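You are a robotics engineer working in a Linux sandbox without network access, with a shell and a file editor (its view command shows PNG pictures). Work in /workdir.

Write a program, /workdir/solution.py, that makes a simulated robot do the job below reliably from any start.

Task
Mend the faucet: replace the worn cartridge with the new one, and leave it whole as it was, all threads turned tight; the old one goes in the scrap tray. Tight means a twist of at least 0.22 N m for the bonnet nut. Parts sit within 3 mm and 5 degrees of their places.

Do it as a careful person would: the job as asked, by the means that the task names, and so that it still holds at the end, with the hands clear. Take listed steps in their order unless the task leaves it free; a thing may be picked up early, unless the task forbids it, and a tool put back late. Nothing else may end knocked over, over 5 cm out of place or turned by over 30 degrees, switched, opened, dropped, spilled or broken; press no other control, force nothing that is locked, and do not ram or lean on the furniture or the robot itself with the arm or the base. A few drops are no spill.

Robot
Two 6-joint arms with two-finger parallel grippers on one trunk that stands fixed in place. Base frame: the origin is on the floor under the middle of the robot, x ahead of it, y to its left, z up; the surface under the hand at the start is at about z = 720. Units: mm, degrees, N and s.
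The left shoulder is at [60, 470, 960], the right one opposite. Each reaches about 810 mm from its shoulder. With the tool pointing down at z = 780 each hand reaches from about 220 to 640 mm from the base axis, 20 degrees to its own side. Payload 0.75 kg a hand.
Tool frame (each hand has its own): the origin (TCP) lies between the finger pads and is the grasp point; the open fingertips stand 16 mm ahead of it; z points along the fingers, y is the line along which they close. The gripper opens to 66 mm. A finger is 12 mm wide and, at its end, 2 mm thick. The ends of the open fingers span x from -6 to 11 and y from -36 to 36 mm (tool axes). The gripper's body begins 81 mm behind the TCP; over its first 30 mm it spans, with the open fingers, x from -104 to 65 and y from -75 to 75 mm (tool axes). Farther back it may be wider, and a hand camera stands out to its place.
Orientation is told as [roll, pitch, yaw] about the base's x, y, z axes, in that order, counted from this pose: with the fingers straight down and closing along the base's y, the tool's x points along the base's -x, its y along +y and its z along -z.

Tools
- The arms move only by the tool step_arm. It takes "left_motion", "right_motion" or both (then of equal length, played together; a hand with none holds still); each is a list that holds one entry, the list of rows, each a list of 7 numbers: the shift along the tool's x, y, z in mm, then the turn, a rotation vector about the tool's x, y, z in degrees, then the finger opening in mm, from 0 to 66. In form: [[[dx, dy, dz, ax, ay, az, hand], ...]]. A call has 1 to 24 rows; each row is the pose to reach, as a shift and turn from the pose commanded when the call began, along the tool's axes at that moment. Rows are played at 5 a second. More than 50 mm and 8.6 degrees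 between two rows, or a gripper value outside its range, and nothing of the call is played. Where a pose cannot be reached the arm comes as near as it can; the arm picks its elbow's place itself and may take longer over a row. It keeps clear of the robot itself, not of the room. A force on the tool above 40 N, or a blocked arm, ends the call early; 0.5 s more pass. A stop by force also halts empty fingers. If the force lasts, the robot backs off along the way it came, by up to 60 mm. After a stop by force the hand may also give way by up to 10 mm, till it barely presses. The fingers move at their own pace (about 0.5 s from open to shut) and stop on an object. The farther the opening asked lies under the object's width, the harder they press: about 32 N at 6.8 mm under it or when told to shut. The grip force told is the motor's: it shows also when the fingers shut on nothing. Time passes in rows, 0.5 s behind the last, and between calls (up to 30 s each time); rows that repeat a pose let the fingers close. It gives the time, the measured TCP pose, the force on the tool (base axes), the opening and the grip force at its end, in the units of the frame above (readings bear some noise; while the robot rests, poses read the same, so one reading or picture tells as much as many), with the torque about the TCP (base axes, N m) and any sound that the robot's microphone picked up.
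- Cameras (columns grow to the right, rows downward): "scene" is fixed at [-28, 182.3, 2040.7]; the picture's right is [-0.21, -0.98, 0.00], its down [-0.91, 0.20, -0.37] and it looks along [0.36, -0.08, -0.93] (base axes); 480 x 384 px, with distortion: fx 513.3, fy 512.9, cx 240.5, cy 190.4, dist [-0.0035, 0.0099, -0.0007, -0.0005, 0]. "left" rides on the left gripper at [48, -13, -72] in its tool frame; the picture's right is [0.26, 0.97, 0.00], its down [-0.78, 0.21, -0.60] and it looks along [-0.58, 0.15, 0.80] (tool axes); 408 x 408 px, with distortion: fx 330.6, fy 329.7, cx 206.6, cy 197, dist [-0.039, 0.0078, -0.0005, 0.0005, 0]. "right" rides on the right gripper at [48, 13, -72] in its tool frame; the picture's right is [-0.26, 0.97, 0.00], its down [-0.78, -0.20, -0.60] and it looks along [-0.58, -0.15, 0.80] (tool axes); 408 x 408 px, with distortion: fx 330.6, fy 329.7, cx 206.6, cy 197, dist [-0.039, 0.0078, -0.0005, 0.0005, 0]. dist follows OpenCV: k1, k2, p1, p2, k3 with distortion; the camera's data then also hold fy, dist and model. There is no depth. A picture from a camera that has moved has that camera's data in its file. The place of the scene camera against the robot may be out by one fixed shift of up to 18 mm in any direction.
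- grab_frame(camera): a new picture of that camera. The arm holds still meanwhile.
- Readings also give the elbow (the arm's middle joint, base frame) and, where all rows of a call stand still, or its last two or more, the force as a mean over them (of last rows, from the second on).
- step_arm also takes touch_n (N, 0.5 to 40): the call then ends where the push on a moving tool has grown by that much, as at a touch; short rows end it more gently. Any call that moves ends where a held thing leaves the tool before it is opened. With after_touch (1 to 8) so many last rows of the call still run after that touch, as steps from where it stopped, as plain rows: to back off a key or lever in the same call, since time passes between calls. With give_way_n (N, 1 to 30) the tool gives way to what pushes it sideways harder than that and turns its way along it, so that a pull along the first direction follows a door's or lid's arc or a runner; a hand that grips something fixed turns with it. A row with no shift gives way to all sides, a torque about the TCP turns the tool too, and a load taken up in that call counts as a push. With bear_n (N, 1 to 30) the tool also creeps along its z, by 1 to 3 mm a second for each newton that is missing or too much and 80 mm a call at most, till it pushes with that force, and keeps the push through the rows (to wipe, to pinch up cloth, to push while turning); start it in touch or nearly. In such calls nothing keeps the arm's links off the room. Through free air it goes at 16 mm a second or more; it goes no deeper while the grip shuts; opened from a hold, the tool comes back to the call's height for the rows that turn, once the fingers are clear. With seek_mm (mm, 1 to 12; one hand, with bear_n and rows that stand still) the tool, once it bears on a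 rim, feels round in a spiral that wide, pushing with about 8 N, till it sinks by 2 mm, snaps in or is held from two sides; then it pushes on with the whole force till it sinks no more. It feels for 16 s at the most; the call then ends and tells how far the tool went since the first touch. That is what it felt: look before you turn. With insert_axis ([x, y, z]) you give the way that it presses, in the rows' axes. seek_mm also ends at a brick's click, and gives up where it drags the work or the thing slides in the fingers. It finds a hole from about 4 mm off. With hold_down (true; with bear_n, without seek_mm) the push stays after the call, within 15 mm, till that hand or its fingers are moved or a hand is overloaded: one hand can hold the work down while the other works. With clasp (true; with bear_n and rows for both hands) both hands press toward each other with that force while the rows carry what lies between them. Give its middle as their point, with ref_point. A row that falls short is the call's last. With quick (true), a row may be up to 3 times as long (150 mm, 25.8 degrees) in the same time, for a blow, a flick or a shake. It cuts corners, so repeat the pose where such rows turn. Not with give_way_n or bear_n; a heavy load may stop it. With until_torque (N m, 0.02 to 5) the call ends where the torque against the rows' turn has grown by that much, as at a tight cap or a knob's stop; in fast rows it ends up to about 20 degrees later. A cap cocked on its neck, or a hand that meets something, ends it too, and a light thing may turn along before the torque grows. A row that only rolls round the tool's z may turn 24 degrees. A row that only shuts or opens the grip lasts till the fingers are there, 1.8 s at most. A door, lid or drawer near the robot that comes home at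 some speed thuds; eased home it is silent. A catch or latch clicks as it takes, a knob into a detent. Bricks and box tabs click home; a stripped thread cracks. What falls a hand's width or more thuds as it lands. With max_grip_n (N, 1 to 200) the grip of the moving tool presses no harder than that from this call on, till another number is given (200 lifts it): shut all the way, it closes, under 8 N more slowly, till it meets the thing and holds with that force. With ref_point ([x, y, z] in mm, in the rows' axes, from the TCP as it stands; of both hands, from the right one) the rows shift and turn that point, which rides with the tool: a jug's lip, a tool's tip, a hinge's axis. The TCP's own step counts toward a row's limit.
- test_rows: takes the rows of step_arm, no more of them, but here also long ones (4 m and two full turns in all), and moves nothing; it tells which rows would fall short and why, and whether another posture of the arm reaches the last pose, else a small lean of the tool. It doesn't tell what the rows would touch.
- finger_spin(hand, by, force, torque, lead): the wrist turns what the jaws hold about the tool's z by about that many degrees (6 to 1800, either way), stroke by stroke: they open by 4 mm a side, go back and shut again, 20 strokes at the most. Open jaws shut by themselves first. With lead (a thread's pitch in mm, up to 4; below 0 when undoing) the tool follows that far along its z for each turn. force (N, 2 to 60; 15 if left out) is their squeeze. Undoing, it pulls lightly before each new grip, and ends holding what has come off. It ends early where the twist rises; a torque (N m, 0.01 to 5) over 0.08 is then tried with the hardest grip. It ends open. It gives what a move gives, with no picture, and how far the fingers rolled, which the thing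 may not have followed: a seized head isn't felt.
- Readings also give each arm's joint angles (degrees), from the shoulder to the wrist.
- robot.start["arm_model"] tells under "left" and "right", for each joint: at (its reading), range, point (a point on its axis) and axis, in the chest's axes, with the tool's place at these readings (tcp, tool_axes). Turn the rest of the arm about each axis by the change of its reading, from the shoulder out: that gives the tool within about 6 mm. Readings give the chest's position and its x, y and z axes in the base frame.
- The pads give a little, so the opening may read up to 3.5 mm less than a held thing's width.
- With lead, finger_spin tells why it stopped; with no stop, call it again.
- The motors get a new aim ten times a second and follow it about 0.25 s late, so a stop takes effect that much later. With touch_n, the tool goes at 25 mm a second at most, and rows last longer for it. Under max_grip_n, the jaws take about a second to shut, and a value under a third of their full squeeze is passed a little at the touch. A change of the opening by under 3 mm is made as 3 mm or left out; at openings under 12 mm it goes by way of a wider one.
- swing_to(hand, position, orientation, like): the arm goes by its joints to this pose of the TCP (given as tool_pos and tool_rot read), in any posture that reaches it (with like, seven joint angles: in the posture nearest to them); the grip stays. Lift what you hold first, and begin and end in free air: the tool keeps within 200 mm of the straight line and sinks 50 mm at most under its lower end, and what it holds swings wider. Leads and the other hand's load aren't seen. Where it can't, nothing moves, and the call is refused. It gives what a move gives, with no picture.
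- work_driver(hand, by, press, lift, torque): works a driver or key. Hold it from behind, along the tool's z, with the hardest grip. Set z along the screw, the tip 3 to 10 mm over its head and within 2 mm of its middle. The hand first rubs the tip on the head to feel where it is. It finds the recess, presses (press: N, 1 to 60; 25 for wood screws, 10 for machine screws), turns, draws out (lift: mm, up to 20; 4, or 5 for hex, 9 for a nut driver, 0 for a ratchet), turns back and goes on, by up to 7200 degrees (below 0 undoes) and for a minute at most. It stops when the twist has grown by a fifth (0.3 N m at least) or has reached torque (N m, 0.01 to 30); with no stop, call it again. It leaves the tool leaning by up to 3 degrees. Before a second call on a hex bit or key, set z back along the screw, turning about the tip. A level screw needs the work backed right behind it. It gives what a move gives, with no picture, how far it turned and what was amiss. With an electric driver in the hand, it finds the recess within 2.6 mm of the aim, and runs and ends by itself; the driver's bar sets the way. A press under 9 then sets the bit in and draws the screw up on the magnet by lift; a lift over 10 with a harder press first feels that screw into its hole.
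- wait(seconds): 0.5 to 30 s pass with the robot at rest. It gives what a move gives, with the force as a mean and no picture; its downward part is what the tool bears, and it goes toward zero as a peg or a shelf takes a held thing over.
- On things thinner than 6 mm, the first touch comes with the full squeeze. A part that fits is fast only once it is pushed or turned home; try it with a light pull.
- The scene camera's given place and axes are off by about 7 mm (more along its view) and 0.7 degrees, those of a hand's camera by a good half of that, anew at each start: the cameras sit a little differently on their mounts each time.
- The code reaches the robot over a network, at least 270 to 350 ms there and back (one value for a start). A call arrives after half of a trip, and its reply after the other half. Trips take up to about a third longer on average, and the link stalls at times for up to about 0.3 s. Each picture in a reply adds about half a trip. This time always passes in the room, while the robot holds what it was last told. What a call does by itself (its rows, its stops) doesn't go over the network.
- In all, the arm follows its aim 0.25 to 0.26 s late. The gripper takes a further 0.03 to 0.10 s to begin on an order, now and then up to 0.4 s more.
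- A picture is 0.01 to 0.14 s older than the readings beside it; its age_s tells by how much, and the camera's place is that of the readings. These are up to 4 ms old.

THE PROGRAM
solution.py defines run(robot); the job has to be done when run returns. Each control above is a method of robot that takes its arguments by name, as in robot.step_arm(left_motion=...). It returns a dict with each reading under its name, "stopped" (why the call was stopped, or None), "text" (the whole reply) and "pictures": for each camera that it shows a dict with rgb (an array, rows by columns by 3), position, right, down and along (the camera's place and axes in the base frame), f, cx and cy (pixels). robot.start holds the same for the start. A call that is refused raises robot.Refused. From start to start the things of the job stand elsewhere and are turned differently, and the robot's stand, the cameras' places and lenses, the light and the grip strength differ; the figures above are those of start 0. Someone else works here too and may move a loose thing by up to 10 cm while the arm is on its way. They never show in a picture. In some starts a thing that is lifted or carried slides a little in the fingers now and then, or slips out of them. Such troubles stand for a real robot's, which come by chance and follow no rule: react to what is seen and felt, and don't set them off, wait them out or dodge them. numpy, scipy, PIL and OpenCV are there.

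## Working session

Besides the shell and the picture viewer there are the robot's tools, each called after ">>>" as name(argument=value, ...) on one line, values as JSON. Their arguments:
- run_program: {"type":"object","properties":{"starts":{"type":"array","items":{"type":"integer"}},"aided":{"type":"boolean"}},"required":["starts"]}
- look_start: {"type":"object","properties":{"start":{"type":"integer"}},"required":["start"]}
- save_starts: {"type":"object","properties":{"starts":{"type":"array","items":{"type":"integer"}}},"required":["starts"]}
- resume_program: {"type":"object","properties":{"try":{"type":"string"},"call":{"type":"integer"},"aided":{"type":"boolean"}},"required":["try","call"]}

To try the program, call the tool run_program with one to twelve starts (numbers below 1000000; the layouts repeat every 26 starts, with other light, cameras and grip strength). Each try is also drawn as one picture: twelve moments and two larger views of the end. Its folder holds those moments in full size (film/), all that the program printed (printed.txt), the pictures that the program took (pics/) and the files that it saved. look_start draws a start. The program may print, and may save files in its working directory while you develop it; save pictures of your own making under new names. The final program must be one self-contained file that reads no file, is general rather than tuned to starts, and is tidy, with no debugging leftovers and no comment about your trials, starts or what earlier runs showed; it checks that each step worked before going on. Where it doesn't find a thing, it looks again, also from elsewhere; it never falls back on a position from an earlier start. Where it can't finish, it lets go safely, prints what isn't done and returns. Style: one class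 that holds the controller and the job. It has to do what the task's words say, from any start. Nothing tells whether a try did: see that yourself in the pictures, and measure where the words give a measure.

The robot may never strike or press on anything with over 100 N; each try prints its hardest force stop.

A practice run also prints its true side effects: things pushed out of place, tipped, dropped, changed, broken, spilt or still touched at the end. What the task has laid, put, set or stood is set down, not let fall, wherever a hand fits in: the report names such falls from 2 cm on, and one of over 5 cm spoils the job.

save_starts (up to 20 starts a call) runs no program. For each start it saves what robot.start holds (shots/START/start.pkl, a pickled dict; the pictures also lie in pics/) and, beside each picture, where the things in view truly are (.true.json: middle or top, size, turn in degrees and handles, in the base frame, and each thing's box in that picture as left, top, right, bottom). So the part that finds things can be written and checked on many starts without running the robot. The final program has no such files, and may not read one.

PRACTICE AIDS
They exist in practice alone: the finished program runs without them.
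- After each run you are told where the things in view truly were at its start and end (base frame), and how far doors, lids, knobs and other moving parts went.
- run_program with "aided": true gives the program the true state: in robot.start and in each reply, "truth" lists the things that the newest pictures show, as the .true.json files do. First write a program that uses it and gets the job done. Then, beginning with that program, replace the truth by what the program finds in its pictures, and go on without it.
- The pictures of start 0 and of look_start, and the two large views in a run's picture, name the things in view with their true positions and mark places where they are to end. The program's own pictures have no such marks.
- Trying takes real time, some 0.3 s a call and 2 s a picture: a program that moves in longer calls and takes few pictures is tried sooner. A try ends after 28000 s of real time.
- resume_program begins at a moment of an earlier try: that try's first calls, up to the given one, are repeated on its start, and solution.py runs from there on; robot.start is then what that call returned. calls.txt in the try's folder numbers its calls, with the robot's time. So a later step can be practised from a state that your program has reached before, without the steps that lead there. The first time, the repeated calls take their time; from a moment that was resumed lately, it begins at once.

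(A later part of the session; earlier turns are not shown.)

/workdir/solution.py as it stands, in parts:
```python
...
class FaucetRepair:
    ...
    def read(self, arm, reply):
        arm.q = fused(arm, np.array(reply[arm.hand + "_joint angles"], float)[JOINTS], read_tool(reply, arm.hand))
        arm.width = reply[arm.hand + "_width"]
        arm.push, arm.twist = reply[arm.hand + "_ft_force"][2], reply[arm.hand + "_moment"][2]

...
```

View /workdir/runs/059_start100/pics/257_right.png

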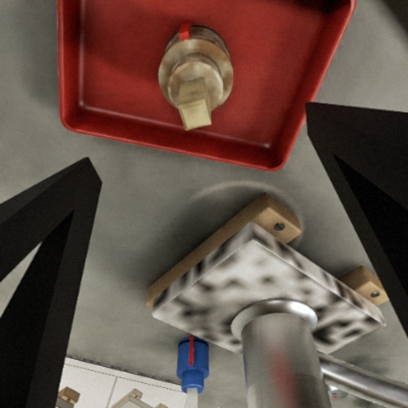

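>>> run_program(starts=[114,115,116,117,118,119,120,121,122,123,124,125])

```text
start 114: the program ran to its end; ended at 851 s after 418 calls; force stops 0; side effects: none; picture: runs/060_start114/film.png
truly, at the start (base frame, mm): new cartridge middle [454.0, 21.0, 758.0], turned -160.0 degrees; trim dome middle [403.0, 120.0, 856.0], turned -45.0 degrees; faucet lever middle [381.0, 98.0, 892.0], turned -45.0 degrees; scrap tray top [601.0, -92.0, 724.0], turned -45.0 degrees; scrap tray middle [601.0, -92.0, 734.0], turned -45.0 degrees; faucet leaflet middle [588.0, 395.0, 853.0], turned -28.0 degrees
truly, at the end (base frame, mm): trim dome middle [403.0, 120.0, 856.0], turned -45.0 degrees; faucet lever middle [381.0, 99.0, 892.0], turned -46.0 degrees; worn cartridge middle [602.0, -92.0, 763.0], turned -56.0 degrees; scrap tray top [601.0, -92.0, 724.0], turned -45.0 degrees; faucet leaflet middle [588.0, 395.0, 853.0], turned -28.0 degrees
The faucet is mended, and the worn cartridge is in the scrap tray.

start 115: the program ran to its end; ended at 975 s after 486 calls; force stops 1, the hardest at 40 N; side effects: none; picture: runs/060_start115/film.png
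truly, at the start (base frame, mm): new cartridge middle [264.0, 71.0, 758.0], turned -70.0 degrees; trim dome middle [403.0, 120.0, 856.0], turned -45.0 degrees; faucet lever middle [381.0, 98.0, 892.0], turned -45.0 degrees; scrap tray top [601.0, -92.0, 724.0], turned -45.0 degrees
truly, at the end (base frame, mm): trim dome middle [403.0, 120.0, 856.0], turned -44.0 degrees; faucet lever middle [381.0, 98.0, 892.0], turned -45.0 degrees; worn cartridge middle [587.0, -74.0, 763.0], turned -143.0 degrees; scrap tray top [601.0, -92.0, 724.0], turned -45.0 degrees
Mishap: the worn cartridge can't be put in place as it is held
Mishap: the bonnet nut has slipped out of the fingers
The faucet is mended, and the worn cartridge is in the scrap tray.

start 116: the program ran to its end; ended at 923 s after 437 calls; force stops 0; side effects: none; picture: runs/060_start116/film.png
truly, at the start (base frame, mm): new cartridge middle [330.0, 126.0, 758.0], turned -162.0 degrees; trim dome middle [470.0, 100.0, 856.0], turned -90.0 degrees; faucet lever middle [439.0, 100.0, 892.0], turned -90.0 degrees; scrap tray top [454.0, -89.0, 724.0], turned 155.0 degrees; scrap tray middle [454.0, -89.0, 734.0], turned 155.0 degrees; faucet leaflet middle [781.0, 202.0, 853.0], turned -88.0 degrees
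truly, at the end (base frame, mm): trim dome middle [470.0, 100.0, 856.0], turned -90.0 degrees; faucet lever middle [439.0, 99.0, 892.0], turned -89.0 degrees; worn cartridge middle [455.0, -90.0, 763.0], turned -47.0 degrees; scrap tray top [454.0, -89.0, 724.0], turned 155.0 degrees
Mishap: the lever has slipped out of the fingers
The faucet is mended, and the worn cartridge is in the scrap tray.

start 117: the program ran to its end; ended at 859 s after 432 calls; force stops 0; side effects: none; picture: runs/060_start117/film.png
truly, at the start (base frame, mm): new cartridge middle [281.0, 122.0, 758.0], turned 164.0 degrees; trim dome middle [403.0, 191.0, 856.0], turned -45.0 degrees; faucet lever middle [381.0, 169.0, 892.0], turned -45.0 degrees; scrap tray top [514.0, -64.0, 724.0], turned 16.0 degrees; scrap tray middle [514.0, -64.0, 734.0], turned 16.0 degrees; faucet leaflet middle [656.0, 348.0, 853.0], turned -25.0 degrees
truly, at the end (base frame, mm): trim dome middle [403.0, 191.0, 856.0], turned -45.0 degrees; faucet lever middle [381.0, 170.0, 892.0], turned -46.0 degrees; worn cartridge middle [489.0, -72.0, 763.0], turned -47.0 degrees
The faucet is mended, and the worn cartridge is in the scrap tray.

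start 118: the program ran to its end; ended at 1011 s after 471 calls; force stops 0; side effects: none; picture: runs/060_start118/film.png
truly, at the start (base frame, mm): new cartridge middle [352.0, -69.0, 758.0], turned -129.0 degrees; trim dome middle [520.0, 150.0, 856.0], turned -90.0 degrees; faucet lever middle [489.0, 150.0, 892.0], turned -90.0 degrees; scrap tray top [510.0, -140.0, 724.0], turned -90.0 degrees; scrap tray middle [510.0, -140.0, 734.0], turned -90.0 degrees
truly, at the end (base frame, mm): trim dome middle [520.0, 150.0, 856.0], turned -99.0 degrees; faucet lever middle [489.0, 150.0, 892.0], turned -90.0 degrees; worn cartridge middle [512.0, -140.0, 763.0], turned -54.0 degrees; scrap tray top [510.0, -140.0, 724.0], turned -90.0 degrees
Mishap: the lever has slipped out of the fingers
The faucet is mended, and the worn cartridge is in the scrap tray.

start 119: the program ran to its end; ended at 1111 s after 519 calls; force stops 0; side effects: none; picture: runs/060_start119/film.png
truly, at the start (base frame, mm): new cartridge middle [428.0, 8.0, 758.0], turned -117.0 degrees; trim dome middle [474.0, 191.0, 856.0], turned -45.0 degrees; faucet lever middle [452.0, 169.0, 892.0], turned -45.0 degrees; scrap tray top [576.0, -50.0, 724.0], turned 38.0 degrees; scrap tray middle [576.0, -50.0, 734.0], turned 38.0 degrees
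truly, at the end (base frame, mm): trim dome middle [474.0, 191.0, 856.0], turned -45.0 degrees; faucet lever middle [452.0, 170.0, 892.0], turned -46.0 degrees; worn cartridge middle [547.0, -71.0, 763.0], turned 39.0 degrees; scrap tray top [576.0, -50.0, 724.0], turned 38.0 degrees
Mishap: the new cartridge has slipped out of the fingers
Mishap: the bonnet nut has slipped out of the fingers
Mishap: the bonnet nut can't be put in place as it is held
The faucet is mended, and the worn cartridge is in the scrap tray.

start 120: the program ran to its end; ended at 1427 s after 614 calls; force stops 0; side effects: none; picture: runs/060_start120/film.png
truly, at the start (base frame, mm): new cartridge middle [578.0, 89.0, 758.0], turned -58.0 degrees; trim dome middle [403.0, 120.0, 856.0], turned -45.0 degrees; faucet lever middle [381.0, 98.0, 892.0], turned -45.0 degrees; scrap tray top [601.0, -92.0, 724.0], turned -45.0 degrees; faucet leaflet middle [641.0, 292.0, 853.0], turned -31.0 degrees
truly, at the end (base frame, mm): trim dome middle [403.0, 120.0, 856.0], turned -45.0 degrees; faucet lever middle [382.0, 98.0, 892.0], turned -45.0 degrees; worn cartridge middle [593.0, -100.0, 763.0], turned -55.0 degrees
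Mishap: the new cartridge has slipped out of the fingers
Mishap: the lever has slipped out of the fingers
The faucet is mended, and the worn cartridge is in the scrap tray.

start 121: the program ran to its end; ended at 880 s after 441 calls; force stops 0; side effects: none; picture: runs/060_start121/film.png
truly, at the start (base frame, mm): new cartridge middle [529.0, -51.0, 758.0], turned -147.0 degrees; trim dome middle [420.0, 50.0, 856.0], turned -90.0 degrees; faucet lever middle [389.0, 50.0, 892.0], turned -90.0 degrees; scrap tray top [313.0, -153.0, 724.0], turned -17.0 degrees; scrap tray middle [313.0, -153.0, 734.0], turned -17.0 degrees
truly, at the end (base frame, mm): trim dome middle [420.0, 50.0, 856.0], turned -89.0 degrees; faucet lever middle [389.0, 50.0, 892.0], turned -91.0 degrees; worn cartridge middle [315.0, -151.0, 763.0], turned -38.0 degrees; scrap tray top [313.0, -153.0, 724.0], turned -17.0 degrees
The faucet is mended, and the worn cartridge is in the scrap tray.

start 122: the program ran to its end; ended at 937 s after 458 calls; force stops 0; side effects: none; picture: runs/060_start122/film.png
truly, at the start (base frame, mm): new cartridge middle [417.0, -48.0, 758.0], turned -73.0 degrees; trim dome middle [403.0, 120.0, 856.0], turned -45.0 degrees; faucet lever middle [381.0, 98.0, 892.0], turned -45.0 degrees; scrap tray top [601.0, -92.0, 724.0], turned -45.0 degrees; scrap tray middle [601.0, -92.0, 734.0], turned -45.0 degrees
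truly, at the end (base frame, mm): trim dome middle [403.0, 120.0, 856.0], turned -46.0 degrees; faucet lever middle [381.0, 98.0, 892.0], turned -45.0 degrees; worn cartridge middle [595.0, -100.0, 763.0], turned -56.0 degrees; scrap tray top [601.0, -92.0, 724.0], turned -45.0 degrees
The faucet is mended, and the worn cartridge is in the scrap tray.

start 123: the program ran to its end; ended at 868 s after 421 calls; force stops 1, the hardest at 42 N; side effects: none; picture: runs/060_start123/film.png
truly, at the start (base frame, mm): new cartridge middle [307.0, -8.0, 758.0], turned 52.0 degrees; trim dome middle [403.0, 120.0, 856.0], turned -45.0 degrees; faucet lever middle [381.0, 98.0, 892.0], turned -45.0 degrees; scrap tray top [480.0, -79.0, 724.0], turned -140.0 degrees; scrap tray middle [480.0, -79.0, 734.0], turned -140.0 degrees; faucet leaflet middle [606.0, 391.0, 853.0], turned -49.0 degrees
truly, at the end (base frame, mm): trim dome middle [403.0, 120.0, 856.0], turned -45.0 degrees; faucet lever middle [381.0, 99.0, 892.0], turned -46.0 degrees; worn cartridge middle [472.0, -85.0, 763.0], turned -47.0 degrees; scrap tray top [480.0, -79.0, 724.0], turned -140.0 degrees; faucet leaflet middle [606.0, 391.0, 853.0], turned -49.0 degrees
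The faucet is mended, and the worn cartridge is in the scrap tray.

start 124: the program ran to its end; ended at 974 s after 463 calls; force stops 0; side effects: none; picture: runs/060_start124/film.png
truly, at the start (base frame, mm): new cartridge middle [350.0, 32.0, 758.0], turned 79.0 degrees; trim dome middle [403.0, 120.0, 856.0], turned -45.0 degrees; faucet lever middle [381.0, 98.0, 892.0], turned -45.0 degrees; scrap tray top [601.0, -92.0, 724.0], turned -45.0 degrees; faucet leaflet middle [664.0, 250.0, 853.0], turned -51.0 degrees; scrap tray middle [601.0, -92.0, 734.0], turned -45.0 degrees
truly, at the end (base frame, mm): trim dome middle [403.0, 120.0, 856.0], turned -30.0 degrees; faucet lever middle [381.0, 99.0, 892.0], turned -46.0 degrees; worn cartridge middle [594.0, -101.0, 763.0], turned -56.0 degrees; scrap tray top [601.0, -92.0, 724.0], turned -45.0 degrees
Mishap: the dome has slipped out of the fingers
The faucet is mended, and the worn cartridge is in the scrap tray.

start 125: the program ran to its end; ended at 918 s after 442 calls; force stops 0; side effects: none; picture: runs/060_start125/film.png
truly, at the start (base frame, mm): new cartridge middle [348.0, -58.0, 758.0], turned -48.0 degrees; trim dome middle [520.0, 150.0, 856.0], turned -90.0 degrees; faucet lever middle [489.0, 150.0, 892.0], turned -90.0 degrees; scrap tray top [491.0, -31.0, 724.0], turned -174.0 degrees; scrap tray middle [491.0, -31.0, 734.0], turned -174.0 degrees
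truly, at the end (base frame, mm): trim dome middle [520.0, 150.0, 856.0], turned -90.0 degrees; faucet lever middle [489.0, 151.0, 892.0], turned -91.0 degrees; worn cartridge middle [493.0, -30.0, 763.0], turned 45.0 degrees; scrap tray top [491.0, -31.0, 724.0], turned -174.0 degrees
The faucet is mended, and the worn cartridge is in the scrap tray.
```

```bash
cd /workdir; cmp solution.py runs/060_start125/solution.py && cmp solution.py runs/059_start100/solution.py && echo "same as run"; grep -n -i "open(\|truth\|pickle\|trial\|debug\|start [0-9]\|TODO" solution.py; grep -c "^class " solution.py; python - <<'E'
import ast,re
s=open('solution.py').read(); t=ast.parse(s)
names=[n.name for n in ast.walk(t) if isinstance(n,ast.FunctionDef)]+[x.id for n in t.body if isinstance(n,ast.Assign) for tt in n.targets for x in ast.walk(tt) if isinstance(x,ast.Name)]
print('unused',[n for n in names if len(re.findall(r'\b'+n+r'\b',s))<2])
E
grep -h "Mishap" runs/059_*/printed.txt runs/060_*/printed.txt | sort | uniq -c; grep -l slipped runs/059_*/printed.txt runs/060_*/printed.txt | wc -l
```

```text
same as run
1
unused ['run', '__init__']
      1 Mishap: the bonnet nut can't be put in place as it is held
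      2 Mishap: the bonnet nut has slipped out of the fingers
      1 Mishap: the dome has slipped out of the fingers
      3 Mishap: the lever has slipped out of the fingers
      2 Mishap: the new cartridge has slipped out of the fingers
      1 Mishap: the worn cartridge can't be put in place as it is held
6
```

View /workdir/runs/060_start120/film.png

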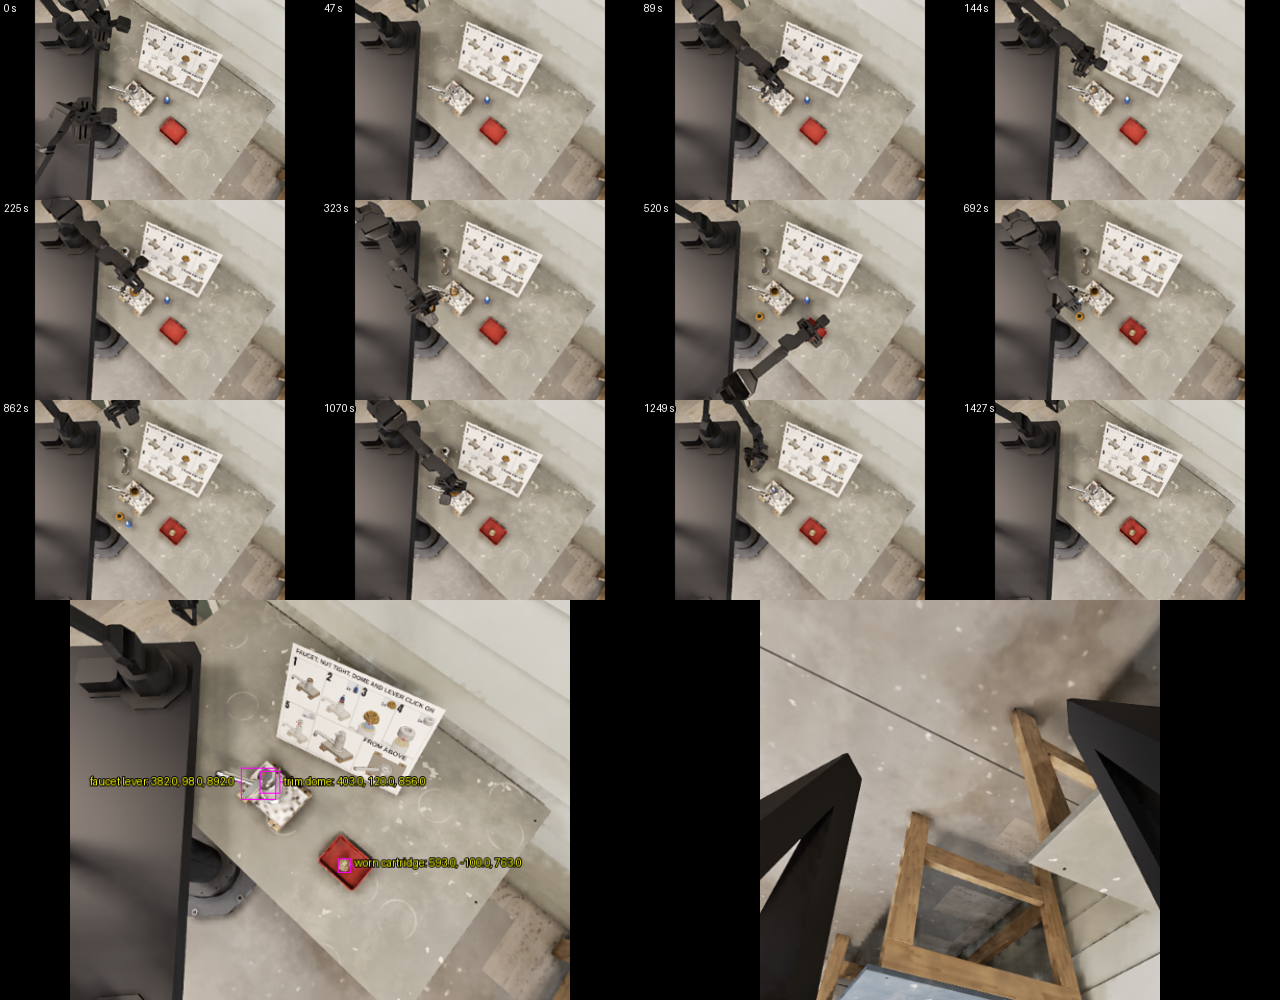

